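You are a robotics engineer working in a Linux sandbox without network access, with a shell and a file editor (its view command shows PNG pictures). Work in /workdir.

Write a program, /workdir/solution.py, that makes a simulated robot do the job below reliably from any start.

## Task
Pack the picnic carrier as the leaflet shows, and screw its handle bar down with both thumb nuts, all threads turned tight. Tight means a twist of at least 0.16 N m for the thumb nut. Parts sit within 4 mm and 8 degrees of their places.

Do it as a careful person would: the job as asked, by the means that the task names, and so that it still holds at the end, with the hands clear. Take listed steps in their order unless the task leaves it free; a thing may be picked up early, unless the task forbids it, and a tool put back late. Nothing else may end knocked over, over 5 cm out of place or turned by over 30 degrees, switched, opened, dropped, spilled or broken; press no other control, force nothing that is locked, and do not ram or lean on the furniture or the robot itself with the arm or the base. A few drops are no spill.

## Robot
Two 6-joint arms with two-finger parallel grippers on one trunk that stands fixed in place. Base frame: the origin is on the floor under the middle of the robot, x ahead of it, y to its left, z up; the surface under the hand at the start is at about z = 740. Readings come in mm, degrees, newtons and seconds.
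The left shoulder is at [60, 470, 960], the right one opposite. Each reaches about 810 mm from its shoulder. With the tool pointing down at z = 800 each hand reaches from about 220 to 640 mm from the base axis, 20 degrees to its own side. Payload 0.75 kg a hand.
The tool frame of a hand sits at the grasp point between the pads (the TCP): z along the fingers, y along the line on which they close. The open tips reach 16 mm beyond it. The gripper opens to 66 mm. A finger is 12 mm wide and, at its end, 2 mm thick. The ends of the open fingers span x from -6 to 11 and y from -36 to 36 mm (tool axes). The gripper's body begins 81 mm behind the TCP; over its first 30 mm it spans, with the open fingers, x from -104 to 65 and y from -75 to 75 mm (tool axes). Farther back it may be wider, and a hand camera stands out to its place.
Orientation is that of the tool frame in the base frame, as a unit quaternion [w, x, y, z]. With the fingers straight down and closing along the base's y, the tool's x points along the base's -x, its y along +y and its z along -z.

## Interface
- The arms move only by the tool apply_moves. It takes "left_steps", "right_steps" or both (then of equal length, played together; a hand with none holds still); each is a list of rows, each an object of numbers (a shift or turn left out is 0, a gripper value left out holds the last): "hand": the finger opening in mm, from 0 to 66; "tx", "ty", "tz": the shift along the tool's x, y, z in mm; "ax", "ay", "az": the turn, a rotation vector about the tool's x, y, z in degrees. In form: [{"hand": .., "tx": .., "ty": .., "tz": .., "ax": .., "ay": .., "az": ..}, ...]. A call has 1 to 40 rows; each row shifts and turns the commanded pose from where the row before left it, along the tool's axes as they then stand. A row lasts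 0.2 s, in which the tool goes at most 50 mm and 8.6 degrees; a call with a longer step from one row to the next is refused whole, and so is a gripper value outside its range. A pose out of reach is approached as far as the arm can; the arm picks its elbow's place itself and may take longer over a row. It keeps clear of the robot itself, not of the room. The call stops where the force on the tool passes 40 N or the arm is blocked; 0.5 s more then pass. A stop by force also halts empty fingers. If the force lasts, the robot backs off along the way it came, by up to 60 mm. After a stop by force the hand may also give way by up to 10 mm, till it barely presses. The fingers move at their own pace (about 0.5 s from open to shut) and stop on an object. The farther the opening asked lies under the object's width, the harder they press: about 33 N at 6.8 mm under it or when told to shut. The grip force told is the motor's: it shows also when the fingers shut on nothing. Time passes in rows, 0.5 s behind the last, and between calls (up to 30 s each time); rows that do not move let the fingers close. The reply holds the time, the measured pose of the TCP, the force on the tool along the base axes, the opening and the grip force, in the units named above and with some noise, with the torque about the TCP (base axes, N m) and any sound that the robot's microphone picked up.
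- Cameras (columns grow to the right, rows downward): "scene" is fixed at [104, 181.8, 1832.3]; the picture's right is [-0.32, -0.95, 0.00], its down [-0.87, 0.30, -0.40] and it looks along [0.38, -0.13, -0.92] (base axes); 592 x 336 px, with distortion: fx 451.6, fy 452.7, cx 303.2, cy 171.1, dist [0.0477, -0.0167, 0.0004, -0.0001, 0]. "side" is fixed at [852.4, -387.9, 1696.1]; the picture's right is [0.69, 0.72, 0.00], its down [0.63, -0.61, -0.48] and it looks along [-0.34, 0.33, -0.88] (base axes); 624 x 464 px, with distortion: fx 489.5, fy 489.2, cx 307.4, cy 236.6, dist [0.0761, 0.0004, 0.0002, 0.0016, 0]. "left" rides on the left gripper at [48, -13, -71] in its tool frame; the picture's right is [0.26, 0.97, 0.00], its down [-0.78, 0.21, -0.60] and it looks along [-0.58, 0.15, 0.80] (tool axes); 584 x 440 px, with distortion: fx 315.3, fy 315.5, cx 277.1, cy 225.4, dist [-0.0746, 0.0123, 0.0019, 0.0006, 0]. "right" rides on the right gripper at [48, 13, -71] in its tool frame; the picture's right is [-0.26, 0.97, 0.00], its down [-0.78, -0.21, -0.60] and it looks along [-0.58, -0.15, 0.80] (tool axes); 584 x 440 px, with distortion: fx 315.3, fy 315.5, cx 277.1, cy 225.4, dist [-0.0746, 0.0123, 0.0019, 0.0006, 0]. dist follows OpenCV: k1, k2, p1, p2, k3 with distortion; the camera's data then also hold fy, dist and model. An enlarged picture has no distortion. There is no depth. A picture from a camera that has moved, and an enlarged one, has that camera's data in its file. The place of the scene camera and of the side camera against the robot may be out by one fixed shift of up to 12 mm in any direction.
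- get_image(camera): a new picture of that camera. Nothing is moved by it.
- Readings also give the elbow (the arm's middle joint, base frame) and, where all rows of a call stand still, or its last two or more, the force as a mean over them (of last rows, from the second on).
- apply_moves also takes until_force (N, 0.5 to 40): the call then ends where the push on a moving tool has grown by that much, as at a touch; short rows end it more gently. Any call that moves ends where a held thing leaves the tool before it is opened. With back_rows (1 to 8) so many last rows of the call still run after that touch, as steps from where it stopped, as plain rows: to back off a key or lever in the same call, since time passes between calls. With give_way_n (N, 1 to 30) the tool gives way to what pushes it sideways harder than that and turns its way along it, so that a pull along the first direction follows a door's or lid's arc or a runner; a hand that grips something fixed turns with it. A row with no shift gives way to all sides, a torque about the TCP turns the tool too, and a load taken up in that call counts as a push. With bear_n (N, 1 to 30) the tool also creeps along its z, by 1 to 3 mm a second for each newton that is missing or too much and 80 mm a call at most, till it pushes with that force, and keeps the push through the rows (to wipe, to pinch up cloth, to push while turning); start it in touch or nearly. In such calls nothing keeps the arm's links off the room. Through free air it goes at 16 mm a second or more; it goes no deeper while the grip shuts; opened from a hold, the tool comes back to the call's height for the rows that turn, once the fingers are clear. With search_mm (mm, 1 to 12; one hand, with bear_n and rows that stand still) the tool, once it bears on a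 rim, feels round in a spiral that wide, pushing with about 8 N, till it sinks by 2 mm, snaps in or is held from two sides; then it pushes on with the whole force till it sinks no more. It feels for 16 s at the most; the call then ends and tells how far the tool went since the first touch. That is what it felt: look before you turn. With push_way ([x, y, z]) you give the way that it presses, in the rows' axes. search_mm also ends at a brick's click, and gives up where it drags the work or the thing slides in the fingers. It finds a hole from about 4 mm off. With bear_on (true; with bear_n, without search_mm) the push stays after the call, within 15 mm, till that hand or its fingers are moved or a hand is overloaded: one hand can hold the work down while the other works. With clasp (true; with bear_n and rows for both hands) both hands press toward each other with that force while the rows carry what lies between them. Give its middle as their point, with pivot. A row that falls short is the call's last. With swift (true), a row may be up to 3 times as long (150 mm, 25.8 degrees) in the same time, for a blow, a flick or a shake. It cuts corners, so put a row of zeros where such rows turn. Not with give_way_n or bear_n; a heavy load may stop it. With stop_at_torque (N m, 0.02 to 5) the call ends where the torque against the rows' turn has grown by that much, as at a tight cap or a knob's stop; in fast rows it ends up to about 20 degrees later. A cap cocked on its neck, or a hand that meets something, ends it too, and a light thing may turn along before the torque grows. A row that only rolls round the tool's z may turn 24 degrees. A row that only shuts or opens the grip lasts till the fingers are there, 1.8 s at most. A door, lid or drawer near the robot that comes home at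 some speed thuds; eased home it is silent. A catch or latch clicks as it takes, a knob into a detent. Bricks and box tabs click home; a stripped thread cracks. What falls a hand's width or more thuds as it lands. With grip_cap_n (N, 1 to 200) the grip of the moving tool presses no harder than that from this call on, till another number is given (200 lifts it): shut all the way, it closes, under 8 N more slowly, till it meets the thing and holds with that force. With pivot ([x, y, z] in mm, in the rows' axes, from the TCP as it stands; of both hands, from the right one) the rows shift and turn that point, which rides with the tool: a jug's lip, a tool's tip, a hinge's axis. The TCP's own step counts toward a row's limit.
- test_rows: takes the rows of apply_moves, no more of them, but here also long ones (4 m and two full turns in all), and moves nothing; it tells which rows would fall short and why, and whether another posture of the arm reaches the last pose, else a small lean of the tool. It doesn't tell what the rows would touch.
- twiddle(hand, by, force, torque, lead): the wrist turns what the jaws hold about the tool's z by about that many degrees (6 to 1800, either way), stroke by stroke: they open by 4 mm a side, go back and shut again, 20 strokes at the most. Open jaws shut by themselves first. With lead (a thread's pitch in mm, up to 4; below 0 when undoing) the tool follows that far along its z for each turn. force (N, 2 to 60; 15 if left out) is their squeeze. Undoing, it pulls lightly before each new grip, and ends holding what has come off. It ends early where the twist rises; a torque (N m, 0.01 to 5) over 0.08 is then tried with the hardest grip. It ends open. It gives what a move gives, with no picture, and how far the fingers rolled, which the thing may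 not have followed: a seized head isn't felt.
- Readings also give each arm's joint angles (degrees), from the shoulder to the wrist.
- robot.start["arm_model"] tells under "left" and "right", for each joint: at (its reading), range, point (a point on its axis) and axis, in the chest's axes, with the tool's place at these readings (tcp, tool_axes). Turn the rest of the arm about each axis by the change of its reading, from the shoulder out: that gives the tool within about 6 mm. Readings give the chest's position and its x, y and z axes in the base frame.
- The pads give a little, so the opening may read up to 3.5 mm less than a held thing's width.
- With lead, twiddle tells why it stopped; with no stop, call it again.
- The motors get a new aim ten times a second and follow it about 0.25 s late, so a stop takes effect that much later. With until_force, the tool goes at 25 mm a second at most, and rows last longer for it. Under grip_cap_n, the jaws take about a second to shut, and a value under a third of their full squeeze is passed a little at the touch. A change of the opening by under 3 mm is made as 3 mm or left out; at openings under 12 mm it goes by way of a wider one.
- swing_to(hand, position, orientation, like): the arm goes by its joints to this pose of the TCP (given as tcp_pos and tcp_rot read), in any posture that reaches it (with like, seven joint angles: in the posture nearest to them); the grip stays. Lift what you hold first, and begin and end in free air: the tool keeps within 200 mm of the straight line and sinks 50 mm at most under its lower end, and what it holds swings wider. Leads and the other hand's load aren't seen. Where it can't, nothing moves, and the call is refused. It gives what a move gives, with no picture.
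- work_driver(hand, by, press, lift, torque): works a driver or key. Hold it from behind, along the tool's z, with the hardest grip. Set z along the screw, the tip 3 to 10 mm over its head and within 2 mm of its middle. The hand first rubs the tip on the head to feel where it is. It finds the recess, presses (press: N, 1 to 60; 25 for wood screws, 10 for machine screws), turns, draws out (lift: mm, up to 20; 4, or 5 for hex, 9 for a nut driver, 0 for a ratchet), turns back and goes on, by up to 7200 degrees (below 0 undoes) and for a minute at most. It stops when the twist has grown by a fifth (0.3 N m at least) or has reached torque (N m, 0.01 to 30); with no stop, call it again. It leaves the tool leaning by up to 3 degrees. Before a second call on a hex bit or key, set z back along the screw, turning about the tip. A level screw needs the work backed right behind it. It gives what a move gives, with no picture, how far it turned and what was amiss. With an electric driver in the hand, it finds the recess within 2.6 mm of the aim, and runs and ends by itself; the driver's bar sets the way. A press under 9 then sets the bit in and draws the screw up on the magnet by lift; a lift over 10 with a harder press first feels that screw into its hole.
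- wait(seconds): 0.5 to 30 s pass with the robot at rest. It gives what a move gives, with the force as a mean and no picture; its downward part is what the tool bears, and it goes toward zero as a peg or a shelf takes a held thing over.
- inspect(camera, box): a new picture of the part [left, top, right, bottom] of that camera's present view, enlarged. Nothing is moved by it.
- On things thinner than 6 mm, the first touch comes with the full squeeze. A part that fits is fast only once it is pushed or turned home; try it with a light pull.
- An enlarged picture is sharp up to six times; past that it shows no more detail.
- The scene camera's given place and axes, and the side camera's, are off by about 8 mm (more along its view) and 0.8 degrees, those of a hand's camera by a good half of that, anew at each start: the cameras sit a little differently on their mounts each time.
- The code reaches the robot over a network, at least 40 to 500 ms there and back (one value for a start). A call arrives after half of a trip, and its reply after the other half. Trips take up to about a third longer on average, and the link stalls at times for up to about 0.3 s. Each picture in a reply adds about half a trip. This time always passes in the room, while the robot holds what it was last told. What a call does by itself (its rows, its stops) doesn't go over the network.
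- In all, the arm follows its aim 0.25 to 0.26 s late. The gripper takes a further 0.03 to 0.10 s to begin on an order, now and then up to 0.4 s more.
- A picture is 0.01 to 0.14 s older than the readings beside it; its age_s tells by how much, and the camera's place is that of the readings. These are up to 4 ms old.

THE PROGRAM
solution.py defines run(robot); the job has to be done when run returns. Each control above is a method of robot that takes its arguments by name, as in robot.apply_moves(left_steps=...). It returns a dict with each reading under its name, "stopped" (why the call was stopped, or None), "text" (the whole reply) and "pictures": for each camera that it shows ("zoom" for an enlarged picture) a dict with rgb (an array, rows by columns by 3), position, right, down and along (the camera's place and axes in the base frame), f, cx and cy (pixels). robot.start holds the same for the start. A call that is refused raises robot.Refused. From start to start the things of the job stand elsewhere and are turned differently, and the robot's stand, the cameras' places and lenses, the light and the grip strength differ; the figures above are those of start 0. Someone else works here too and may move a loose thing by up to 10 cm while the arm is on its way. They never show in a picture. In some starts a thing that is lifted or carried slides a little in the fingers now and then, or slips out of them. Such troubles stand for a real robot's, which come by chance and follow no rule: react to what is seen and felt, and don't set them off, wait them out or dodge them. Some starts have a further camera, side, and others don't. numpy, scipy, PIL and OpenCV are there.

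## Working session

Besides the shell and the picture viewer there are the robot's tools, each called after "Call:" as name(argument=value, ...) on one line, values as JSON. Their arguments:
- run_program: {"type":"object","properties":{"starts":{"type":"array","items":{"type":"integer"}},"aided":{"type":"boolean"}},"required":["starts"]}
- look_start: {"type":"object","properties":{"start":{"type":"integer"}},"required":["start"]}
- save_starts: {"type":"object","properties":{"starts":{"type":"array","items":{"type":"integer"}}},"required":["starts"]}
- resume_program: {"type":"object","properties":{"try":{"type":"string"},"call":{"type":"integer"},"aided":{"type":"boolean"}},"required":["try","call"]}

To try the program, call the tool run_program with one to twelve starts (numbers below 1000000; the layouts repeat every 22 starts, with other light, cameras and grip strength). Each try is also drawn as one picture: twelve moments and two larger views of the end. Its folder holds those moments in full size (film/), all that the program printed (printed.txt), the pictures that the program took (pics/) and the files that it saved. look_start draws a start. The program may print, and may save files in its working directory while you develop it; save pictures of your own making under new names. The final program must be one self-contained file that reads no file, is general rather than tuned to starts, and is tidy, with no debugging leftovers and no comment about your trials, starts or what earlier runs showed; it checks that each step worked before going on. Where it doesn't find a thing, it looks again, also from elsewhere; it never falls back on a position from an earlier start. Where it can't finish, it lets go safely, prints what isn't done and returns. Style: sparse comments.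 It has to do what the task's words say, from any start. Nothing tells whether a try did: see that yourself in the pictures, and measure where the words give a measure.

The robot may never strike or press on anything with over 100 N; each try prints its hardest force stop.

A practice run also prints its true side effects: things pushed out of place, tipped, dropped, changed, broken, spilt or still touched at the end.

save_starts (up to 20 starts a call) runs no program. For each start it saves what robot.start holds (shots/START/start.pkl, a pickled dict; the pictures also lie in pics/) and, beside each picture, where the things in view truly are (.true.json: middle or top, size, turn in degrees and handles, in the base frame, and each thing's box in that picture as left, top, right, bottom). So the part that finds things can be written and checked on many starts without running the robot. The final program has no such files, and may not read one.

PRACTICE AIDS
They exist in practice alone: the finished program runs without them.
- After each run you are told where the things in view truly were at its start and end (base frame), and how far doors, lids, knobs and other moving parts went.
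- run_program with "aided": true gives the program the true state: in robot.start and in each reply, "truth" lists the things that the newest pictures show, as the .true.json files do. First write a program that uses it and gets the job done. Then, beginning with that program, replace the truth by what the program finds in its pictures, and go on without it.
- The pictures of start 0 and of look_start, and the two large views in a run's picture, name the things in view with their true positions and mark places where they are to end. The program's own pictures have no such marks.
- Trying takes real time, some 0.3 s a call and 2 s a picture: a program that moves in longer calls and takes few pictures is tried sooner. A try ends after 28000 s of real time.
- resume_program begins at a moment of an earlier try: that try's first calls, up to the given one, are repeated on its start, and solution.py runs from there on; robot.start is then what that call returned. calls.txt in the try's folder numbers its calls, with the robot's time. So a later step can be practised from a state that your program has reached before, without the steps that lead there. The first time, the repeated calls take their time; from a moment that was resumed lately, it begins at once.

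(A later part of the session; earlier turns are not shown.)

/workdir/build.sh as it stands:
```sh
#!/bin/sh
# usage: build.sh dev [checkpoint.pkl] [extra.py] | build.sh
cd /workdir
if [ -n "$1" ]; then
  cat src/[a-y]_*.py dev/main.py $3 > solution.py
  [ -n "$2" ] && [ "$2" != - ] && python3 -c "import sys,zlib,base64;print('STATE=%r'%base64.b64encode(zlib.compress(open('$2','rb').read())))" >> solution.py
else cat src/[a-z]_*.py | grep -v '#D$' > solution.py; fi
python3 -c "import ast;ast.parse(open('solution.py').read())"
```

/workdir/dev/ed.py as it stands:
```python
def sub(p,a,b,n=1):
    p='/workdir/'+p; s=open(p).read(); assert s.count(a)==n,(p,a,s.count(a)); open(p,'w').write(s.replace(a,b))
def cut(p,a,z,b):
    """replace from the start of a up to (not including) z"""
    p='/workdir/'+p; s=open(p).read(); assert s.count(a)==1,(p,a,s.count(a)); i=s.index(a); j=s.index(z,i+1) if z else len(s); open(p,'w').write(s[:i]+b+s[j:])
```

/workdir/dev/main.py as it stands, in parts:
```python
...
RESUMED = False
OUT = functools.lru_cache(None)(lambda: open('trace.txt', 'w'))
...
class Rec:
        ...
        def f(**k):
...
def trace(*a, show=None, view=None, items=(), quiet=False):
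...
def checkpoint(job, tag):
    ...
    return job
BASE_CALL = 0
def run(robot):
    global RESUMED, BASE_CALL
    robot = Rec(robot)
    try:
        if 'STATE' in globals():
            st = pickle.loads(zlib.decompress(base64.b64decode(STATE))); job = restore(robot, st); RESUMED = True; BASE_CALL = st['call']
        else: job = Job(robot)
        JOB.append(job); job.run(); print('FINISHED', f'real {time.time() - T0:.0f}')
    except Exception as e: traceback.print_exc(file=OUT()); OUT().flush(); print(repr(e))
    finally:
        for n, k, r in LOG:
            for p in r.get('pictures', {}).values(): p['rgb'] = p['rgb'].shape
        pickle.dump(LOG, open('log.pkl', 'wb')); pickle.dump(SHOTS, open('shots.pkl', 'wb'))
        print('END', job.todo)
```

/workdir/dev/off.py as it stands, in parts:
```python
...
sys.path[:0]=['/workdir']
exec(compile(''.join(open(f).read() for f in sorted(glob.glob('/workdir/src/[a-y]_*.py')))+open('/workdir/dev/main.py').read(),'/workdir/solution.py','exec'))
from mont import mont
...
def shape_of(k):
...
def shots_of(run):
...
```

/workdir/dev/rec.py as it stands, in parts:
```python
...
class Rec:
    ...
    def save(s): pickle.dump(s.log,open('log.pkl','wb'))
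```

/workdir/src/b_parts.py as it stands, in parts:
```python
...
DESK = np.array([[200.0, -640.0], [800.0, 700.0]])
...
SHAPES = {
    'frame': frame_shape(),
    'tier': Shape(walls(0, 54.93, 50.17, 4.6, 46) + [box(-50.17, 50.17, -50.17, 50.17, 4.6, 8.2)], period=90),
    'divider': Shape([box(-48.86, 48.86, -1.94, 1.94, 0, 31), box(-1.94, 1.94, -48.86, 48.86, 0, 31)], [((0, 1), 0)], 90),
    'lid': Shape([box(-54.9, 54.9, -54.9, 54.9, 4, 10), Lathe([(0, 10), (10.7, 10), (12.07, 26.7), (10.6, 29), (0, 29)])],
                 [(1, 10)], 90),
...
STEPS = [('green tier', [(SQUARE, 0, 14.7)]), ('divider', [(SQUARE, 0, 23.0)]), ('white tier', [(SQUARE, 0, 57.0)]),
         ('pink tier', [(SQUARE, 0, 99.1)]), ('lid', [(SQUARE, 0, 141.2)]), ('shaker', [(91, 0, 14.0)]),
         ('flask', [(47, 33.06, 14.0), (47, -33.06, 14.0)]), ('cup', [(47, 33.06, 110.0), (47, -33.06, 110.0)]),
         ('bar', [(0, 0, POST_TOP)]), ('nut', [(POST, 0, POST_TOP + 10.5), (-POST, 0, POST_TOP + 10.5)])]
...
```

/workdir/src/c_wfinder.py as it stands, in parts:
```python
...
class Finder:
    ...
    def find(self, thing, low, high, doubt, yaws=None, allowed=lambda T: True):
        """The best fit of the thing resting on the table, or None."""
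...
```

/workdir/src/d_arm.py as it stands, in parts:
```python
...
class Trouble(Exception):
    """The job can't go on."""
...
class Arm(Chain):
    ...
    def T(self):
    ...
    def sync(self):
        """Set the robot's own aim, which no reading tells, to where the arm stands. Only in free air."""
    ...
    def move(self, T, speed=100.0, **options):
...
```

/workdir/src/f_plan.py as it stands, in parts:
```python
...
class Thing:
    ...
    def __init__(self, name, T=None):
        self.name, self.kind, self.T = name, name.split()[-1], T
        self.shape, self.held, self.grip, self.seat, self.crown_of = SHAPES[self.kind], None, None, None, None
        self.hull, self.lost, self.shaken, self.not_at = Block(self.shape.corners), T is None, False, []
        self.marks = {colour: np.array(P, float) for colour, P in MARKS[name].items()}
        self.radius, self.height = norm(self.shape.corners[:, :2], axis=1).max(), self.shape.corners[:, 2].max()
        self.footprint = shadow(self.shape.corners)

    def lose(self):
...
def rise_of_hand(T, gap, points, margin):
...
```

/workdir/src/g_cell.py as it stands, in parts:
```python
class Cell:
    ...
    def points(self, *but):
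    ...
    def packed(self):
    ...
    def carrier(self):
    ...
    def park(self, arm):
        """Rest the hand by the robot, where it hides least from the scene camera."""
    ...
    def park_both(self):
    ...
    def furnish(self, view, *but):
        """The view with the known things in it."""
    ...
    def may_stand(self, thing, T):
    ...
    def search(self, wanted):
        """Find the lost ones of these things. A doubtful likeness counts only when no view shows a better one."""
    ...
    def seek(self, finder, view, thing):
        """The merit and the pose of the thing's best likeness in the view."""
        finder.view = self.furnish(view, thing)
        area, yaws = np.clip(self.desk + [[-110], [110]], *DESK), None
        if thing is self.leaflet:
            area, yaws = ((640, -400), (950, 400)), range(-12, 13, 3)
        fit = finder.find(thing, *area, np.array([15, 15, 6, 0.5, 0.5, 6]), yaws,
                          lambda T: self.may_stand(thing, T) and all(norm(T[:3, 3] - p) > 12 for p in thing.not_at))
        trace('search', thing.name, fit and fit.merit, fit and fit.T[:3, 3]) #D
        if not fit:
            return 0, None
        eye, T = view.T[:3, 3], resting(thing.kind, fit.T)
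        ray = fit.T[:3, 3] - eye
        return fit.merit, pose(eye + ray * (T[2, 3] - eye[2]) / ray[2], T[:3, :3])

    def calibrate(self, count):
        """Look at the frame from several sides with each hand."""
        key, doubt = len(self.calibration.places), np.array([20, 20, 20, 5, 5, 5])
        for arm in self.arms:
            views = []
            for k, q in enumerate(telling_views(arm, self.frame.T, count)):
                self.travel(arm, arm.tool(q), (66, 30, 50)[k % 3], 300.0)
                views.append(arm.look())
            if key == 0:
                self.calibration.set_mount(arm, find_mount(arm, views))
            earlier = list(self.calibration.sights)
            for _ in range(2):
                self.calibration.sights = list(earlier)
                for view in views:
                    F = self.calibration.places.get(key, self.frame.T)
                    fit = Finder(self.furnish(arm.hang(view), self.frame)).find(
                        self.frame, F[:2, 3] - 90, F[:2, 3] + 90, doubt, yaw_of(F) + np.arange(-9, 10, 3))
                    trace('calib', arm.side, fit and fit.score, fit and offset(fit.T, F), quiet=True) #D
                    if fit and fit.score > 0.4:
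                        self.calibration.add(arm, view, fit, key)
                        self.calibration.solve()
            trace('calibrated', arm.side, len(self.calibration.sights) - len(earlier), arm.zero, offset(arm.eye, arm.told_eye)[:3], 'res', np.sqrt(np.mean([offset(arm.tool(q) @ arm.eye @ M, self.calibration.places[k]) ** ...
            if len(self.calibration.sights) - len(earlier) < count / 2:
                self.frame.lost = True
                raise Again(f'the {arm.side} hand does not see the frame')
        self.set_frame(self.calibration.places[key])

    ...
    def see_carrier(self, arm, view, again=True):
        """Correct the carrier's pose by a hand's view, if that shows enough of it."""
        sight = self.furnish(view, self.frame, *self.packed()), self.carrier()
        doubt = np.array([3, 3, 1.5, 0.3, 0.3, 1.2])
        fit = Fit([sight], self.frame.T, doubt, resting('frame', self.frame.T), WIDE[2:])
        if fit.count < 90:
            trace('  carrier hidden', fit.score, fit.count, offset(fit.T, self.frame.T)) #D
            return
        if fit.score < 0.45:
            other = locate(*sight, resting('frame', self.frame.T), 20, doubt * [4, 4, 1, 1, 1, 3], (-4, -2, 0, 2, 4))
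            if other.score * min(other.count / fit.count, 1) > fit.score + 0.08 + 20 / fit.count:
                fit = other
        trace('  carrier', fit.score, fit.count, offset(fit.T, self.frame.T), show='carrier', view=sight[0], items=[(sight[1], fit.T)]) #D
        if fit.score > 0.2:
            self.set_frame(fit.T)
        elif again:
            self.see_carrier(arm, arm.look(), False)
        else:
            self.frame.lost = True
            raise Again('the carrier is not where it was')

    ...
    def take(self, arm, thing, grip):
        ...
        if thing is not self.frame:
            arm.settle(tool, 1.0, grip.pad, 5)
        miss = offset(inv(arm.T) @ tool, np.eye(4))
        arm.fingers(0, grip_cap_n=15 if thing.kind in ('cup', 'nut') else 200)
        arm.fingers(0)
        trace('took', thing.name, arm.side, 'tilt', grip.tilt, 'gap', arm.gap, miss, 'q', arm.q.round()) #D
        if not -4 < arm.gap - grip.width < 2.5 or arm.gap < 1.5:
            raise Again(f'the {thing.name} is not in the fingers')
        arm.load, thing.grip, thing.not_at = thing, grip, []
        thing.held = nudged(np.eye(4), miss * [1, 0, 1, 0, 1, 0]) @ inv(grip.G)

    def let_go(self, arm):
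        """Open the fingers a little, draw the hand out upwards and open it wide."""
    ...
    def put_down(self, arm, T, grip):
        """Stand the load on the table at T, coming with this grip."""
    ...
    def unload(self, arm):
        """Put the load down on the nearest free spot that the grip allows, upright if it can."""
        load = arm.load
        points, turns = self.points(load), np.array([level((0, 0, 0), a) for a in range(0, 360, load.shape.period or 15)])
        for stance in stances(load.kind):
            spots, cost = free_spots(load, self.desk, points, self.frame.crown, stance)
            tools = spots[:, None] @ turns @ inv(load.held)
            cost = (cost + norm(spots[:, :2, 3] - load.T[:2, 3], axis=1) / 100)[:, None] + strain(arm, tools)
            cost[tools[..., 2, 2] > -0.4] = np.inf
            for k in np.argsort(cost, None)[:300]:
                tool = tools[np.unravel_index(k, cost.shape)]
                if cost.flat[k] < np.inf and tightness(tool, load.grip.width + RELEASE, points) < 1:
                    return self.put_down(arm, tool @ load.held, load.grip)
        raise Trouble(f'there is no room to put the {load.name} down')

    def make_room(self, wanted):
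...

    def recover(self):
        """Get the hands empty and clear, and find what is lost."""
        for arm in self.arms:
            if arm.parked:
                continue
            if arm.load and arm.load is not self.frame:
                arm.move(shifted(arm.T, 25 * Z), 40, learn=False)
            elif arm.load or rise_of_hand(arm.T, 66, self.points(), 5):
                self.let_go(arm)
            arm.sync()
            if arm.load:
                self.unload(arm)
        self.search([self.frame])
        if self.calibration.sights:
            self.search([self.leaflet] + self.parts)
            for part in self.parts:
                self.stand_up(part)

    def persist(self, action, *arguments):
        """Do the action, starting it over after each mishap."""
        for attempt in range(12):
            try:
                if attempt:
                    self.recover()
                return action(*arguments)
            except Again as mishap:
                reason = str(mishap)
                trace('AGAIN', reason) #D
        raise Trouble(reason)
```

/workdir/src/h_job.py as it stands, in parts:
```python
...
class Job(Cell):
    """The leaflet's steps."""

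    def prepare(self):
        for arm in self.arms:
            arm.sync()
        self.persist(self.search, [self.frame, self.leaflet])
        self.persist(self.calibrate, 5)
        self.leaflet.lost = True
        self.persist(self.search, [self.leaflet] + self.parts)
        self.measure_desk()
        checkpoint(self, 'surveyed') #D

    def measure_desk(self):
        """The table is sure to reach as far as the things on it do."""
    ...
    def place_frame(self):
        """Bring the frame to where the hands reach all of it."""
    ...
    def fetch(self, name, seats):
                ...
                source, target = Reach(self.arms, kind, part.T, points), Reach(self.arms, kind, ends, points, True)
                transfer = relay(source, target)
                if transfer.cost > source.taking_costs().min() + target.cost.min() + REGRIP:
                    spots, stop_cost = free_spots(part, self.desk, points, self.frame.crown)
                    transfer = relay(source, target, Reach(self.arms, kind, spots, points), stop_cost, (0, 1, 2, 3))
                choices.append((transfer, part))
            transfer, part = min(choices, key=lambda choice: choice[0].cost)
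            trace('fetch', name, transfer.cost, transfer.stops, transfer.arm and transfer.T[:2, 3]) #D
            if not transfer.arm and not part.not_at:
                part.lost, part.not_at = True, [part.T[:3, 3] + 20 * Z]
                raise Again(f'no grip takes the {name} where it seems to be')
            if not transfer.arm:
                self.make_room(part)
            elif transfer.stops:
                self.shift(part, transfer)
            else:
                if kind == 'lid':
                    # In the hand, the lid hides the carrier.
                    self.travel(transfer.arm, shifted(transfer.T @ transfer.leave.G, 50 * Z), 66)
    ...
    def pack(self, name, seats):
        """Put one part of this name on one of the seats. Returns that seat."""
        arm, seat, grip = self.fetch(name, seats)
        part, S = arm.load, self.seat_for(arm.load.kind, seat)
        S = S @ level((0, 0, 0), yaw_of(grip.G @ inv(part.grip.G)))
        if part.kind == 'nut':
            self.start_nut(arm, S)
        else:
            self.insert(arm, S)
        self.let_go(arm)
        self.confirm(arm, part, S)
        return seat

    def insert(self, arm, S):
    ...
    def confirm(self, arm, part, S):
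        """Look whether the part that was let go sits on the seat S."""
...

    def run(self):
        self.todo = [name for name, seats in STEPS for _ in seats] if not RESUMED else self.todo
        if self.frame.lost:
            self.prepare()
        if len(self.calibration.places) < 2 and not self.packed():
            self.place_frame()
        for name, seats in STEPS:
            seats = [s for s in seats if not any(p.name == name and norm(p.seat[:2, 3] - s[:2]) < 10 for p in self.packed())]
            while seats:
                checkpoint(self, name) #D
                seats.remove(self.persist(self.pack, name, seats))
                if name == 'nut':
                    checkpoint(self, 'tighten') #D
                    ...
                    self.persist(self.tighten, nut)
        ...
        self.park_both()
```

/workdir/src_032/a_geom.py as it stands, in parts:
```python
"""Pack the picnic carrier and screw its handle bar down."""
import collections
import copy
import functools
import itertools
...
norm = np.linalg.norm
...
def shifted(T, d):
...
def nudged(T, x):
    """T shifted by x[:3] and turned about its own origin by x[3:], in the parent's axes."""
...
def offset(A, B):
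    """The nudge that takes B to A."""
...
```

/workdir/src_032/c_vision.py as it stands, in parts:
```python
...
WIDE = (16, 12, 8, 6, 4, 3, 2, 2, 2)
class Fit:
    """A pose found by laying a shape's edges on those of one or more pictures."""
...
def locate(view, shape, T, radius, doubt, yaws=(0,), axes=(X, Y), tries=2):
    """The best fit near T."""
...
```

```bash
cd /workdir && python3 - <<'E'
exec(open('dev/ed.py').read())
sub('src/h_job.py',"""            if not transfer.arm and not part.not_at:
                part.lost, part.not_at = True, [part.T[:3, 3] + 20 * Z]
""","""            if not transfer.arm and not part.shaken:
                part.lose()
""")
sub('src/h_job.py','"""Put one part of this name on one of the seats. Returns that seat."""','"""Put one part of this name on one of the seats. Returns that part and that seat."""')
sub('src/h_job.py',"""        self.confirm(arm, part, S)
        return seat
""","""        self.confirm(arm, part, S)
        return part, seat
""")
cut('src/h_job.py',"    def run(self):",None,'''    def work(self):
        self.prepare()
        self.place_frame()
        for name, seats in STEPS:
            self.do_step(name, list(seats))
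        self.persist(self.park_both)

    def do_step(self, name, seats):
        while seats:
            checkpoint(self, name) #D
            part, seat = self.persist(self.pack, name, seats)
            if name == 'nut':
                checkpoint(self, 'tighten') #D
                self.persist(self.tighten, part)
                part.tight = True #D
            seats.remove(seat)
            self.todo.remove(name)
''')
sub('src/h_job.py','''    """The leaflet's steps."""
''','''    """The leaflet's steps."""

    def __init__(self, robot):
        super().__init__(robot)
        self.todo = [part.name for part in self.parts]
''')
cut('src/g_cell.py',"    def recover(self):","        self.search([self.frame])",'''    def clear_hand(self, arm):
        if arm.load and arm.load is not self.frame:
            arm.move(shifted(arm.T, 25 * Z), 40, learn=False)
        elif arm.load or rise_of_hand(arm.T, 66, self.points(), 5):
            self.let_go(arm)
        arm.sync()
        if arm.load:
            self.unload(arm)

    def recover(self):
        """Get the hands empty and clear, find what is lost and stand up what has fallen."""
        for arm in self.arms:
            if not arm.parked:
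                self.clear_hand(arm)
''')
sub('src/g_cell.py',"""            except Again as mishap:
                reason = str(mishap)
""","""            except (Again, ValueError, self.robot.Refused) as mishap:
                reason = str(mishap)
                if not isinstance(mishap, Again): traceback.print_exc(file=OUT()); print('BUG', repr(mishap)) #D
""")
sub('src/g_cell.py',"""        raise Trouble(reason)
""","""        raise Trouble(reason)

    def withdraw(self):
        \"\"\"Put down whatever is held and take the hands away, as far as that can be done.\"\"\"
        for arm, _ in itertools.product(self.arms, range(3)):
            with contextlib.suppress(Again, Trouble, self.robot.Refused):
                if not arm.parked:
                    self.clear_hand(arm)
                    self.park(arm)
""")
sub('src/g_cell.py',"""        raise Trouble(f'there is no room to put the {load.name} down')
""","""        self.put_down(arm, load.taken_at, load.grip)
""")
sub('src/g_cell.py','''"""Put the load down on the nearest free spot that the grip allows, upright if it can."""''','''"""Put the load on the nearest free spot that the grip allows, upright if it can, or else back where it was."""''')
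sub('src/g_cell.py',"arm.load, thing.grip, thing.not_at = thing, grip, []","arm.load, thing.grip, thing.taken_at, thing.not_at = thing, grip, thing.T, []")
sub('src/f_plan.py',"self.shape, self.held, self.grip, self.seat, self.crown_of = SHAPES[self.kind], None, None, None, None\n","self.shape = SHAPES[self.kind]\n        self.held = self.grip = self.seat = self.taken_at = self.crown_of = None\n")
sub('src/a_geom.py',"import collections\n","import collections\nimport contextlib\n")
open('src/z_main.py','w').write('''

def run(robot):
    job = Job(robot)
    try:
        job.work()
    except Exception as trouble:
        print(f'Gave up: {trouble}. Not done: {", ".join(job.todo) or "taking the hands away"}.')
        job.withdraw()
    else:
        print('The carrier is packed and both nuts are tight.')
''')
sub('dev/main.py',"JOB.append(job); job.run(); print","JOB.append(job); (resume if RESUMED else Job.work)(job); print")
sub('dev/main.py',"BASE_CALL = 0\n","""BASE_CALL = 0
def resume(self):
    if len(self.calibration.places) < 2 and not self.packed():
        self.place_frame()
    for name, seats in STEPS:
        for nut in [p for p in self.packed() if name == p.kind == 'nut' and not hasattr(p, 'tight')]:
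            self.persist(self.tighten, nut); nut.tight = True; self.todo.remove(name)
        self.do_step(name, [s for s in seats if not any(p.name == name and norm(p.seat[:2, 3] - s[:2]) < 10 for p in self.packed())])
    self.park_both()
""")
sub('dev/main.py',"OUT().flush(); print(repr(e))","OUT().flush(); print(repr(e)); job.withdraw()")
E
cat > dev/car.py <<'E'
exec(open('/workdir/dev/off.py').read())
rng=np.random.default_rng(0)
import time
rows=[]
for run in sorted(glob.glob('/workdir/runs/032*')):
    S=shots_of(os.path.basename(run))
    for s in [s for s in S if s['show']=='carrier'][::9]:
        v=s['get'](); sh,T=s['items'][0]; sh=shape_of(sh)
        doubt=np.array([3, 3, 1.5, 0.3, 0.3, 1.2])
        f0=Fit([(v,sh)],T,doubt,None,WIDE[2:])
        a=rng.uniform(0,6.28); d=rng.uniform(40,100)
        T1=nudged(T,np.array([d*np.cos(a),d*np.sin(a),0,0,0,rng.uniform(-10,10)]))
        f1=Fit([(v,sh)],T1,doubt,None,WIDE[2:])
        f2=locate(v,sh,T1,20,doubt*[4,4,1,1,1,3],(-4,-2,0,2,4))
        rows.append((f0.score,f0.count,f1.score,f1.count,f2.score,f2.count,len(sh.members)))
R=np.array(rows); np.save('/tmp/car.npy',R)
for k in (0,2,4): print(np.percentile(R[R[:,k+1]>=90,k],[0,2,10,25,50,75,90,98,100]))
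E
timeout 550 python3 dev/car.py; grep -h "  carrier [0-9]" runs/03[0-2]*/trace.txt | awk '{print $3}' | sort -n | awk '{a[NR]=$1} END{print NR, a[1],a[2],a[3],a[5],a[10],a[20],a[int(NR/10)],a[int(NR/2)]}'
```

```text
[0.34 0.38 0.45 0.55 0.61 0.63 0.72 0.79 0.91]
[0.03 0.04 0.05 0.06 0.08 0.11 0.13 0.16 0.17]
[0.05 0.07 0.09 0.11 0.13 0.16 0.21 0.38 0.44]
1517 0.00 0.00 0.00 0.00 0.18 0.29 0.42 0.58
```

```bash
cd /workdir && python3 - <<'E'
exec(open('dev/ed.py').read())
sub('src/g_cell.py',"if other.score * min(other.count / fit.count, 1) > fit.score + 0.08 + 20 / fit.count:","if other.score * min(other.count / fit.count, 1) > max(fit.score + 0.08 + 20 / fit.count, 0.3):")
cut('src/g_cell.py',"        finder.view = self.furnish(view, thing)\n","        trace('search', thing.name","""        finder.view = self.furnish(view, thing, *self.packed() * (thing is self.frame))
        area, yaws, doubt = np.clip(self.desk + [[-110], [110]], *DESK), None, np.array([15, 15, 6, 0.5, 0.5, 6])
        if thing is self.leaflet:
            area, yaws = ((640, -400), (950, 400)), range(-12, 13, 3)
        if thing is self.frame and self.packed():
            fit = locate(finder.view, self.carrier(), thing.T, 120, doubt, range(-30, 31, 3), tries=4)
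            fit.merit = fit.score * (fit.score > 0.4 and fit.count > 200)
        else:
            fit = finder.find(thing, *area, doubt, yaws,
                              lambda T: self.may_stand(thing, T) and all(norm(T[:3, 3] - p) > 12 for p in thing.not_at))
""")
E
cat > dev/car2.py <<'E'
exec(open('/workdir/dev/off.py').read())
rng=np.random.default_rng(0)
import time
for run in sorted(glob.glob('/workdir/runs/03[012]*')):
    S=shots_of(os.path.basename(run))
    for s in [s for s in S if s['show']=='reg' and isinstance(s['items'][0][0],list) and len(s['items'][0][0])>1 and s['view']['size'][0]>900][:2]:
        v=s['get'](); sh,T=s['items'][0]; sh=shape_of(sh)
        out=[]
        for k in range(3):
            a=rng.uniform(0,6.28); d=rng.uniform(40,100)
            T1=nudged(T,np.array([d*np.cos(a),d*np.sin(a),0,0,0,rng.uniform(-25,25)]))
            t=time.time(); fit=locate(v,sh,T1,120,np.array([15, 15, 6, 0.5, 0.5, 6]),range(-30,31,3),tries=4)
            out+=[fit.score,fit.count,norm(offset(fit.T,T)[:2]),time.time()-t]
        print(os.path.basename(run),len(sh.members),np.array(out),flush=True)
E
timeout 550 python3 dev/car2.py
```

```text
030_start2 4 [   0.73 1269.      0.01    3.28    0.72 1283.      0.01    3.05    0.73 1269.      0.01    3.22]
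031_start11 5 [   0.6  1336.      0.48    3.47    0.6  1336.      0.48    3.32    0.57 1338.      0.2     3.35]
031_start11 5 [   0.48 1278.      0.46    3.76    0.48 1278.      0.36    3.98    0.23 1275.      7.43    3.77]
031_start14 7 [   0.66 1259.      0.08    3.      0.34 1269.     12.42    3.31    0.2  1156.    127.35    3.21]
031_start14 10 [   0.59 1411.      0.04    3.89    0.59 1411.      0.02    3.78    0.37 1413.      4.62    3.74]
031_start9 6 [   0.28 1231.     18.69    3.8     0.13 1434.     96.86    4.28    0.16 1473.     28.77    3.82]
031_start9 6 [   0.41 1315.      3.31    3.86    0.42 1315.      3.55    4.24    0.41 1315.      3.43    3.9 ]
032_start13 7 [   0.63  908.      0.06    2.41    0.19 1168.     49.72    3.11    0.59  855.      0.48    3.89]
032_start13 8 [  0.65 932.     0.02   3.13   0.65 934.     0.02   2.77   0.65 934.     0.02   4.1 ]
032_start17 3 [  0.73 890.     0.07   2.93   0.73 890.     0.08   2.09   0.73 890.     0.08   2.09]
032_start18 5 [   0.15 1548.     94.99    5.46    0.12 1394.     36.66    4.45    0.66 1606.      0.01    4.9 ]
032_start18 6 [   0.64 1550.      0.03    4.36    0.64 1552.      0.04    4.37    0.64 1552.      0.04    4.22]
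```

```bash
cd /workdir && python3 - <<'E'
exec(open('dev/ed.py').read())
sub('src/g_cell.py',"""            fit = locate(finder.view, self.carrier(), thing.T, 120, doubt, range(-30, 31, 3), tries=4)
""","""            fit = max((locate(finder.view, self.carrier(), shifted(thing.T, (x, y, 0)), 50, doubt, range(-28, 29, 4))
                       for x in (-70, 0, 70) for y in (-70, 0, 70)), key=lambda fit: fit.score * (fit.count > 200))
""")
sub('dev/car2.py',"fit=locate(v,sh,T1,120,np.array([15, 15, 6, 0.5, 0.5, 6]),range(-30,31,3),tries=4)","fit=max((locate(v,sh,shifted(T1,(x,y,0)),50,np.array([15, 15, 6, 0.5, 0.5, 6]),range(-28,29,4)) for x in (-70,0,70) for y in (-70,0,70)),key=lambda f:f.score)")
sub('dev/car2.py',"range(3)","range(2)")
E
timeout 550 python3 dev/car2.py
```

```text
030_start2 4 [   0.73 1269.      0.01   13.3     0.73 1269.      0.01   11.89]
031_start11 5 [   0.6  1343.      0.54   13.27    0.6  1336.      0.48   14.02]
031_start11 5 [   0.48 1278.      0.42   15.64    0.48 1279.      0.35   17.25]
031_start14 7 [   0.66 1259.      0.08   12.24    0.66 1260.      0.06   12.44]
031_start14 10 [   0.59 1411.      0.02   14.09    0.59 1411.      0.01   12.6 ]
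031_start9 6 [   0.41 1220.     26.1    14.55    0.44 1230.     26.09   14.65]
031_start9 6 [   0.41 1318.      3.12   13.33    0.41 1316.      2.89   14.33]
032_start13 7 [  0.65 847.     0.08   9.75   0.64 800.     0.29  10.23]
032_start13 8 [  0.64 903.     0.11  11.43   0.65 903.     0.12  11.33]
032_start17 3 [  0.73 890.     0.09   6.56   0.73 890.     0.08   6.47]
032_start18 5 [   0.65 1606.      0.01   20.44    0.66 1606.      0.01   19.22]
032_start18 6 [   0.64 1552.      0.04   18.9     0.64 1552.      0.04   18.02]
```

```bash
cd /workdir && grep -n "register\|AGAIN" runs/031_start9/trace.txt | head -20; ./build.sh dev
```

```text
26:46 register scene 0.82 [ 6.07 -3.84  6.15 -0.04 -0.37 -0.05]
42:56 register side 0.69 [-3.97 -5.69  1.65 -0.36  0.46  0.05]
113:175 AGAIN the divider is not in the fingers
116:178 AGAIN the divider stands elsewhere
226:308 AGAIN the lid does not go in
291:396 AGAIN the lid does not go in
356:480 AGAIN the lid does not go in
421:557 AGAIN the lid does not go in
460:614 AGAIN the carrier is not where it was
488:676 AGAIN the shaker has slid too far in the fingers
496:696 AGAIN the left arm did not get where it was sent
500:707 AGAIN the shaker is not where it was
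501:719 register scene 0.27 [-2.37 -7.7  -1.25 -0.37 -0.23  1.23]
504:729 register side 0.37 [ -2.67 -30.6   -0.8    0.37  -1.     1.1 ]
531:758 AGAIN the shaker is nowhere to be seen
532:770 register scene 0.28 [-2.43 -7.7  -1.11 -0.37 -0.28  1.26]
535:780 register side 0.41 [ 2.13 -1.53  0.91 -0.08 -0.95  0.45]
```

Call:
run_program(starts=[13,18,19,12,22,23,24,25], aided=true)

```text
start 13: the program ran to its end; ended at 1267 s after 777 calls; force stops 0; side effects: none; picture: runs/037_start13/film.png
truly, at the start (base frame, mm): carrier frame middle [424.0, 7.0, 836.0], turned 175.0 degrees; green tier middle [629.0, 323.0, 763.0], turned 20.0 degrees; white tier middle [368.0, 376.0, 763.0], turned -53.0 degrees; pink tier middle [586.0, 170.0, 763.0], turned -90.0 degrees; cross divider middle [513.0, -167.0, 755.0], turned 57.0 degrees; tier lid middle [363.0, 205.0, 754.0], turned -126.0 degrees; sake flask middle [638.0, -140.0, 798.0], turned 40.0 degrees; sake cup middle [379.0, -167.0, 754.0], turned 140.0 degrees; sake flask middle [288.0, -214.0, 798.0], turned -35.0 degrees; sake cup middle [669.0, -364.0, 754.0], turned 42.0 degrees; spice shaker middle [349.0, -356.0, 780.0], turned -8.0 degrees; handle bar middle [481.0, -440.0, 765.0], turned 52.0 degrees; thumb nut middle [293.0, -108.0, 748.0], turned -50.0 degrees; thumb nut middle [395.0, -286.0, 748.0], turned -146.0 degrees
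truly, at the end (base frame, mm): carrier frame middle [401.0, 29.0, 836.0], turned -135.0 degrees; green tier middle [434.0, 62.0, 778.0], turned 46.0 degrees; white tier middle [434.0, 62.0, 820.0], turned -135.0 degrees; pink tier middle [433.0, 62.0, 862.0], turned -135.0 degrees; cross divider middle [433.0, 64.0, 778.0], turned 46.0 degrees; tier lid middle [432.0, 62.0, 895.0], turned 45.0 degrees; sake flask middle [343.0, 18.0, 812.0], turned -65.0 degrees; sake cup middle [392.0, -27.0, 864.0], turned -163.0 degrees; sake flask middle [391.0, -28.0, 812.0], turned 40.0 degrees; sake cup middle [344.0, 17.0, 864.0], turned 54.0 degrees; spice shaker middle [336.0, -36.0, 794.0], turned 142.0 degrees; handle bar middle [399.0, 29.0, 938.0], turned 45.0 degrees; thumb nut middle [317.0, -56.0, 931.0], turned 46.0 degrees; thumb nut middle [484.0, 114.0, 931.0], turned -143.0 degrees
FINISHED real 845
END []

start 18: the program ran to its end; ended at 490 s after 257 calls; force stops 0; side effects: none; picture: runs/037_start18/film.png
truly, at the start (base frame, mm): carrier frame middle [440.0, 19.0, 836.0], turned 0.0 degrees; green tier middle [710.0, 406.0, 763.0], turned -113.0 degrees; white tier middle [493.0, 476.0, 763.0], turned 91.0 degrees; pink tier middle [579.0, 211.0, 763.0], turned 115.0 degrees; cross divider middle [320.0, -211.0, 755.0], turned 107.0 degrees; tier lid middle [351.0, 276.0, 754.0], turned -60.0 degrees; sake flask middle [643.0, 81.0, 798.0], turned -142.0 degrees; sake cup middle [495.0, -104.0, 754.0], turned -64.0 degrees; sake flask middle [487.0, -200.0, 798.0], turned -159.0 degrees; sake cup middle [628.0, -90.0, 754.0], turned -44.0 degrees; spice shaker middle [631.0, -278.0, 780.0], turned -107.0 degrees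; handle bar middle [461.0, -372.0, 765.0], turned -14.0 degrees; thumb nut middle [280.0, -84.0, 748.0], turned 77.0 degrees; thumb nut middle [413.0, -100.0, 748.0], turned 81.0 degrees
truly, at the end (base frame, mm): carrier frame middle [334.0, -19.0, 836.0], turned 89.0 degrees; green tier middle [334.0, -65.0, 778.0], turned 179.0 degrees; white tier middle [493.0, 476.0, 763.0], turned 91.0 degrees; pink tier middle [579.0, 211.0, 763.0], turned 115.0 degrees; cross divider middle [320.0, -211.0, 755.0], turned 107.0 degrees; tier lid middle [351.0, 276.0, 754.0], turned -60.0 degrees; sake flask middle [643.0, 81.0, 798.0], turned -142.0 degrees; sake cup middle [495.0, -104.0, 754.0], turned -64.0 degrees; sake flask middle [487.0, -200.0, 798.0], turned -159.0 degrees; sake cup middle [628.0, -90.0, 754.0], turned -44.0 degrees; spice shaker middle [631.0, -278.0, 780.0], turned -107.0 degrees; handle bar middle [461.0, -372.0, 765.0], turned -14.0 degrees; thumb nut middle [400.0, -254.0, 748.0], turned -29.0 degrees; thumb nut middle [521.0, -283.0, 748.0], turned 111.0 degrees
Trouble('the green tier is nowhere to be seen')
END ['green tier', 'divider', 'white tier', 'pink tier', 'lid', 'shaker', 'flask', 'flask', 'cup', 'cup', 'bar', 'nut', 'nut']

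start 19: the program ran to its end; ended at 1377 s after 694 calls; force stops 0; side effects: none; picture: runs/037_start19/film.png
truly, at the start (base frame, mm): carrier frame middle [490.0, -32.0, 836.0], turned -87.0 degrees; green tier middle [689.0, 368.0, 763.0], turned -21.0 degrees; white tier middle [440.0, 441.0, 763.0], turned 16.0 degrees; pink tier middle [490.0, 209.0, 763.0], turned -90.0 degrees; cross divider middle [386.0, -302.0, 755.0], turned -107.0 degrees; tier lid middle [304.0, 121.0, 754.0], turned -173.0 degrees; sake flask middle [338.0, -106.0, 798.0], turned 105.0 degrees; sake cup middle [300.0, -3.0, 754.0], turned 155.0 degrees; sake flask middle [631.0, -332.0, 798.0], turned 88.0 degrees; sake cup middle [533.0, -232.0, 754.0], turned 127.0 degrees; spice shaker middle [378.0, -469.0, 780.0], turned -166.0 degrees; handle bar middle [593.0, -496.0, 765.0], turned -4.0 degrees; thumb nut middle [648.0, -128.0, 748.0], turned 12.0 degrees; thumb nut middle [655.0, -426.0, 748.0], turned -134.0 degrees
truly, at the end (base frame, mm): carrier frame middle [377.0, -103.0, 836.0], turned -14.0 degrees; green tier middle [332.0, -91.0, 778.0], turned -105.0 degrees; white tier middle [332.0, -91.0, 820.0], turned 166.0 degrees; pink tier middle [332.0, -91.0, 862.0], turned 166.0 degrees; cross divider middle [331.0, -90.0, 778.0], turned 165.0 degrees; tier lid middle [332.0, -92.0, 895.0], turned 76.0 degrees; sake flask middle [431.0, -83.0, 812.0], turned -46.0 degrees; sake cup middle [431.0, -83.0, 864.0], turned 18.0 degrees; sake flask middle [414.0, -146.0, 812.0], turned 13.0 degrees; sake cup middle [415.0, -146.0, 864.0], turned 17.0 degrees; spice shaker middle [465.0, -126.0, 794.0], turned 151.0 degrees; handle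 bar middle [378.0, -102.0, 938.0], turned -14.0 degrees; thumb nut middle [492.0, -132.0, 931.0], turned 109.0 degrees; thumb nut middle [262.0, -73.0, 931.0], turned 106.0 degrees
FINISHED real 845
END []

start 12: the program ran to its end; ended at 1304 s after 734 calls; force stops 0; side effects: none; picture: runs/037_start12/film.png
truly, at the start (base frame, mm): carrier frame middle [428.0, 207.0, 836.0], turned 2.0 degrees; green tier middle [587.0, 584.0, 763.0], turned 6.0 degrees; white tier middle [374.0, 567.0, 763.0], turned -79.0 degrees; pink tier middle [586.0, 403.0, 763.0], turned -73.0 degrees; cross divider middle [416.0, -99.0, 755.0], turned -106.0 degrees; tier lid middle [388.0, 386.0, 754.0], turned 3.0 degrees; sake flask middle [576.0, -115.0, 798.0], turned -127.0 degrees; sake cup middle [414.0, 15.0, 754.0], turned 151.0 degrees; sake flask middle [296.0, -156.0, 798.0], turned -44.0 degrees; sake cup middle [578.0, -11.0, 754.0], turned 0.0 degrees; spice shaker middle [464.0, 77.0, 780.0], turned -78.0 degrees; handle bar middle [497.0, -313.0, 765.0], turned -175.0 degrees; thumb nut middle [380.0, -241.0, 748.0], turned 6.0 degrees; thumb nut middle [458.0, -219.0, 748.0], turned 77.0 degrees
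truly, at the end (base frame, mm): carrier frame middle [340.0, 56.0, 836.0], turned -90.0 degrees; green tier middle [341.0, 102.0, 778.0], turned 0.0 degrees; white tier middle [340.0, 103.0, 820.0], turned 180.0 degrees; pink tier middle [340.0, 102.0, 862.0], turned -90.0 degrees; tier lid middle [339.0, 101.0, 895.0], turned -90.0 degrees; sake flask middle [374.0, 10.0, 812.0], turned -125.0 degrees; sake cup middle [306.0, 10.0, 864.0], turned 61.0 degrees; sake flask middle [307.0, 10.0, 812.0], turned -133.0 degrees; sake cup middle [372.0, 9.0, 864.0], turned 112.0 degrees; spice shaker middle [340.0, -35.0, 794.0], turned 3.0 degrees; handle bar middle [340.0, 56.0, 938.0], turned -90.0 degrees; thumb nut middle [340.0, -63.0, 931.0], turned -6.0 degrees; thumb nut middle [341.0, 175.0, 931.0], turned 146.0 degrees
FINISHED real 830
END []

start 22: the program ran to its end; ended at 484 s after 240 calls; force stops 0; side effects: none; picture: runs/037_start22/film.png
truly, at the start (base frame, mm): carrier frame middle [502.0, 53.0, 836.0], turned -94.0 degrees; green tier middle [604.0, 469.0, 763.0], turned -87.0 degrees; white tier middle [440.0, 424.0, 763.0], turned 6.0 degrees; pink tier middle [591.0, 286.0, 763.0], turned 99.0 degrees; cross divider middle [347.0, -39.0, 755.0], turned -85.0 degrees; tier lid middle [442.0, 265.0, 754.0], turned -86.0 degrees; sake flask middle [632.0, -129.0, 798.0], turned -117.0 degrees; sake cup middle [663.0, -335.0, 754.0], turned 130.0 degrees; sake flask middle [658.0, -40.0, 798.0], turned 7.0 degrees; sake cup middle [360.0, -164.0, 754.0], turned 135.0 degrees; spice shaker middle [493.0, -141.0, 780.0], turned 19.0 degrees; handle bar middle [443.0, -394.0, 765.0], turned 28.0 degrees; thumb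 nut middle [288.0, -178.0, 748.0], turned -65.0 degrees; thumb nut middle [508.0, -239.0, 748.0], turned 47.0 degrees
truly, at the end (base frame, mm): carrier frame middle [354.0, 6.0, 836.0], turned -90.0 degrees; green tier middle [353.0, 53.0, 778.0], turned 1.0 degrees; white tier middle [445.0, 216.0, 780.0], turned 109.0 degrees; pink tier middle [376.0, 470.0, 763.0], turned -179.0 degrees; cross divider middle [353.0, 52.0, 778.0], turned -179.0 degrees; tier lid middle [442.0, 265.0, 754.0], turned -86.0 degrees; sake flask middle [632.0, -129.0, 798.0], turned -117.0 degrees; sake cup middle [663.0, -335.0, 754.0], turned 130.0 degrees; sake flask middle [658.0, -40.0, 798.0], turned 7.0 degrees; sake cup middle [360.0, -164.0, 754.0], turned 135.0 degrees; spice shaker middle [493.0, -141.0, 780.0], turned 19.0 degrees; handle bar middle [443.0, -394.0, 765.0], turned 28.0 degrees; thumb nut middle [288.0, -178.0, 748.0], turned -65.0 degrees; thumb nut middle [508.0, -239.0, 748.0], turned 47.0 degrees
Trouble('no grip takes the white tier where it is')
END ['white tier', 'pink tier', 'lid', 'shaker', 'flask', 'flask', 'cup', 'cup', 'bar', 'nut', 'nut']

start 23: the program ran to its end; ended at 1502 s after 889 calls; force stops 0; side effects: none; picture: runs/037_start23/film.png
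truly, at the start (base frame, mm): carrier frame middle [431.0, 146.0, 836.0], turned 66.0 degrees; green tier middle [593.0, 617.0, 763.0], turned 42.0 degrees; white tier middle [335.0, 600.0, 763.0], turned -166.0 degrees; pink tier middle [599.0, 419.0, 763.0], turned -171.0 degrees; cross divider middle [330.0, -94.0, 755.0], turned 73.0 degrees; tier lid middle [431.0, 409.0, 754.0], turned -129.0 degrees; sake flask middle [624.0, 310.0, 798.0], turned 82.0 degrees; sake cup middle [595.0, 47.0, 754.0], turned -57.0 degrees; sake flask middle [503.0, -111.0, 798.0], turned 5.0 degrees; sake cup middle [607.0, 130.0, 754.0], turned -119.0 degrees; spice shaker middle [393.0, -350.0, 780.0], turned 159.0 degrees; handle bar middle [550.0, -233.0, 765.0], turned -4.0 degrees; thumb nut middle [517.0, -373.0, 748.0], turned -61.0 degrees; thumb nut middle [364.0, -216.0, 748.0], turned -22.0 degrees
truly, at the end (base frame, mm): carrier frame middle [336.0, 19.0, 836.0], turned 86.0 degrees; green tier middle [333.0, -27.0, 778.0], turned -94.0 degrees; white tier middle [332.0, -26.0, 820.0], turned -94.0 degrees; pink tier middle [332.0, -26.0, 862.0], turned 86.0 degrees; cross divider middle [332.0, -27.0, 778.0], turned -94.0 degrees; tier lid middle [332.0, -25.0, 895.0], turned -94.0 degrees; sake flask middle [307.0, 69.0, 812.0], turned 18.0 degrees; sake cup middle [371.0, 64.0, 864.0], turned 104.0 degrees; sake flask middle [372.0, 65.0, 812.0], turned 60.0 degrees; sake cup middle [307.0, 70.0, 864.0], turned -168.0 degrees; spice shaker middle [342.0, 111.0, 794.0], turned 78.0 degrees; handle bar middle [336.0, 20.0, 938.0], turned 86.0 degrees; thumb nut middle [344.0, 138.0, 931.0], turned -111.0 degrees; thumb nut middle [328.0, -99.0, 931.0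], turned -127.0 degrees
FINISHED real 946
END []

start 24: the program ran to its end; ended at 433 s after 255 calls; force stops 14, the hardest at 63 N; side effects: picnic cross is still touched; picnic flask0 is still touched; picture: runs/037_start24/film.png
truly, at the start (base frame, mm): carrier frame middle [558.0, -47.0, 836.0], turned -75.0 degrees; green tier middle [567.0, 411.0, 763.0], turned -151.0 degrees; white tier middle [347.0, 415.0, 763.0], turned -121.0 degrees; pink tier middle [578.0, 245.0, 763.0], turned -117.0 degrees; cross divider middle [339.0, -55.0, 755.0], turned 126.0 degrees; tier lid middle [340.0, 123.0, 754.0], turned 149.0 degrees; sake flask middle [362.0, -381.0, 798.0], turned -117.0 degrees; sake cup middle [553.0, -357.0, 754.0], turned -96.0 degrees; sake flask middle [556.0, -270.0, 798.0], turned 98.0 degrees; sake cup middle [739.0, -293.0, 754.0], turned -169.0 degrees; spice shaker middle [291.0, -349.0, 780.0], turned 46.0 degrees; handle bar middle [440.0, -533.0, 765.0], turned -152.0 degrees; thumb nut middle [359.0, -216.0, 748.0], turned 91.0 degrees; thumb nut middle [410.0, -166.0, 748.0], turned -168.0 degrees
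truly, at the end (base frame, mm): carrier frame middle [390.0, -108.0, 836.0], turned -30.0 degrees; green tier middle [425.0, -259.0, 771.0], turned -2.0 degrees; white tier middle [347.0, 415.0, 763.0], turned -121.0 degrees; pink tier middle [578.0, 245.0, 763.0], turned -117.0 degrees; cross divider middle [424.0, -293.0, 814.0], turned 0.0 degrees; tier lid middle [340.0, 123.0, 754.0], turned 149.0 degrees; sake flask middle [364.0, -372.0, 798.0], turned -138.0 degrees; sake cup middle [553.0, -357.0, 754.0], turned -96.0 degrees; sake flask middle [556.0, -270.0, 798.0], turned 98.0 degrees; sake cup middle [739.0, -293.0, 754.0], turned -169.0 degrees; spice shaker middle [291.0, -349.0, 780.0], turned 46.0 degrees; handle bar middle [403.0, -499.0, 765.0], turned -151.0 degrees; thumb nut middle [359.0, -216.0, 748.0], turned 91.0 degrees; thumb nut middle [578.0, -565.0, 748.0], turned 88.0 degrees; leaflet middle [777.0, -36.0, 873.0], turned -91.0 degrees
Trouble('the right arm did not get where it was sent')
END ['divider', 'white tier', 'pink tier', 'lid', 'shaker', 'flask', 'flask', 'cup', 'cup', 'bar', 'nut', 'nut']

start 25: the program ran to its end; ended at 1142 s after 701 calls; force stops 0; side effects: none; picture: runs/037_start25/film.png
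truly, at the start (base frame, mm): carrier frame middle [499.0, 38.0, 836.0], turned 146.0 degrees; green tier middle [624.0, 478.0, 763.0], turned -38.0 degrees; white tier middle [428.0, 435.0, 763.0], turned -133.0 degrees; pink tier middle [557.0, 278.0, 763.0], turned -95.0 degrees; cross divider middle [549.0, -266.0, 755.0], turned 99.0 degrees; tier lid middle [372.0, 271.0, 754.0], turned -172.0 degrees; sake flask middle [322.0, -172.0, 798.0], turned 1.0 degrees; sake cup middle [372.0, -297.0, 754.0], turned 139.0 degrees; sake flask middle [388.0, -205.0, 798.0], turned 78.0 degrees; sake cup middle [455.0, -372.0, 754.0], turned -2.0 degrees; spice shaker middle [604.0, -400.0, 780.0], turned 96.0 degrees; handle bar middle [700.0, -341.0, 765.0], turned 70.0 degrees; thumb nut middle [637.0, -131.0, 748.0], turned -117.0 degrees; thumb nut middle [518.0, -130.0, 748.0], turned 90.0 degrees
truly, at the end (base frame, mm): carrier frame middle [401.0, 15.0, 836.0], turned -108.0 degrees; green tier middle [415.0, 59.0, 778.0], turned -18.0 degrees; white tier middle [416.0, 58.0, 820.0], turned 72.0 degrees; pink tier middle [416.0, 58.0, 862.0], turned 162.0 degrees; cross divider middle [416.0, 58.0, 778.0], turned 162.0 degrees; tier lid middle [416.0, 57.0, 895.0], turned 162.0 degrees; sake flask middle [356.0, -21.0, 812.0], turned -32.0 degrees; sake cup middle [356.0, -21.0, 864.0], turned 62.0 degrees; sake flask middle [417.0, -41.0, 812.0], turned 15.0 degrees; sake cup middle [417.0, -43.0, 864.0], turned -36.0 degrees; spice shaker middle [373.0, -72.0, 794.0], turned -11.0 degrees; handle bar middle [400.0, 14.0, 938.0], turned 72.0 degrees; thumb nut middle [437.0, 128.0, 931.0], turned -104.0 degrees; thumb nut middle [364.0, -99.0, 931.0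], turned -63.0 degrees
FINISHED real 771
END []
```

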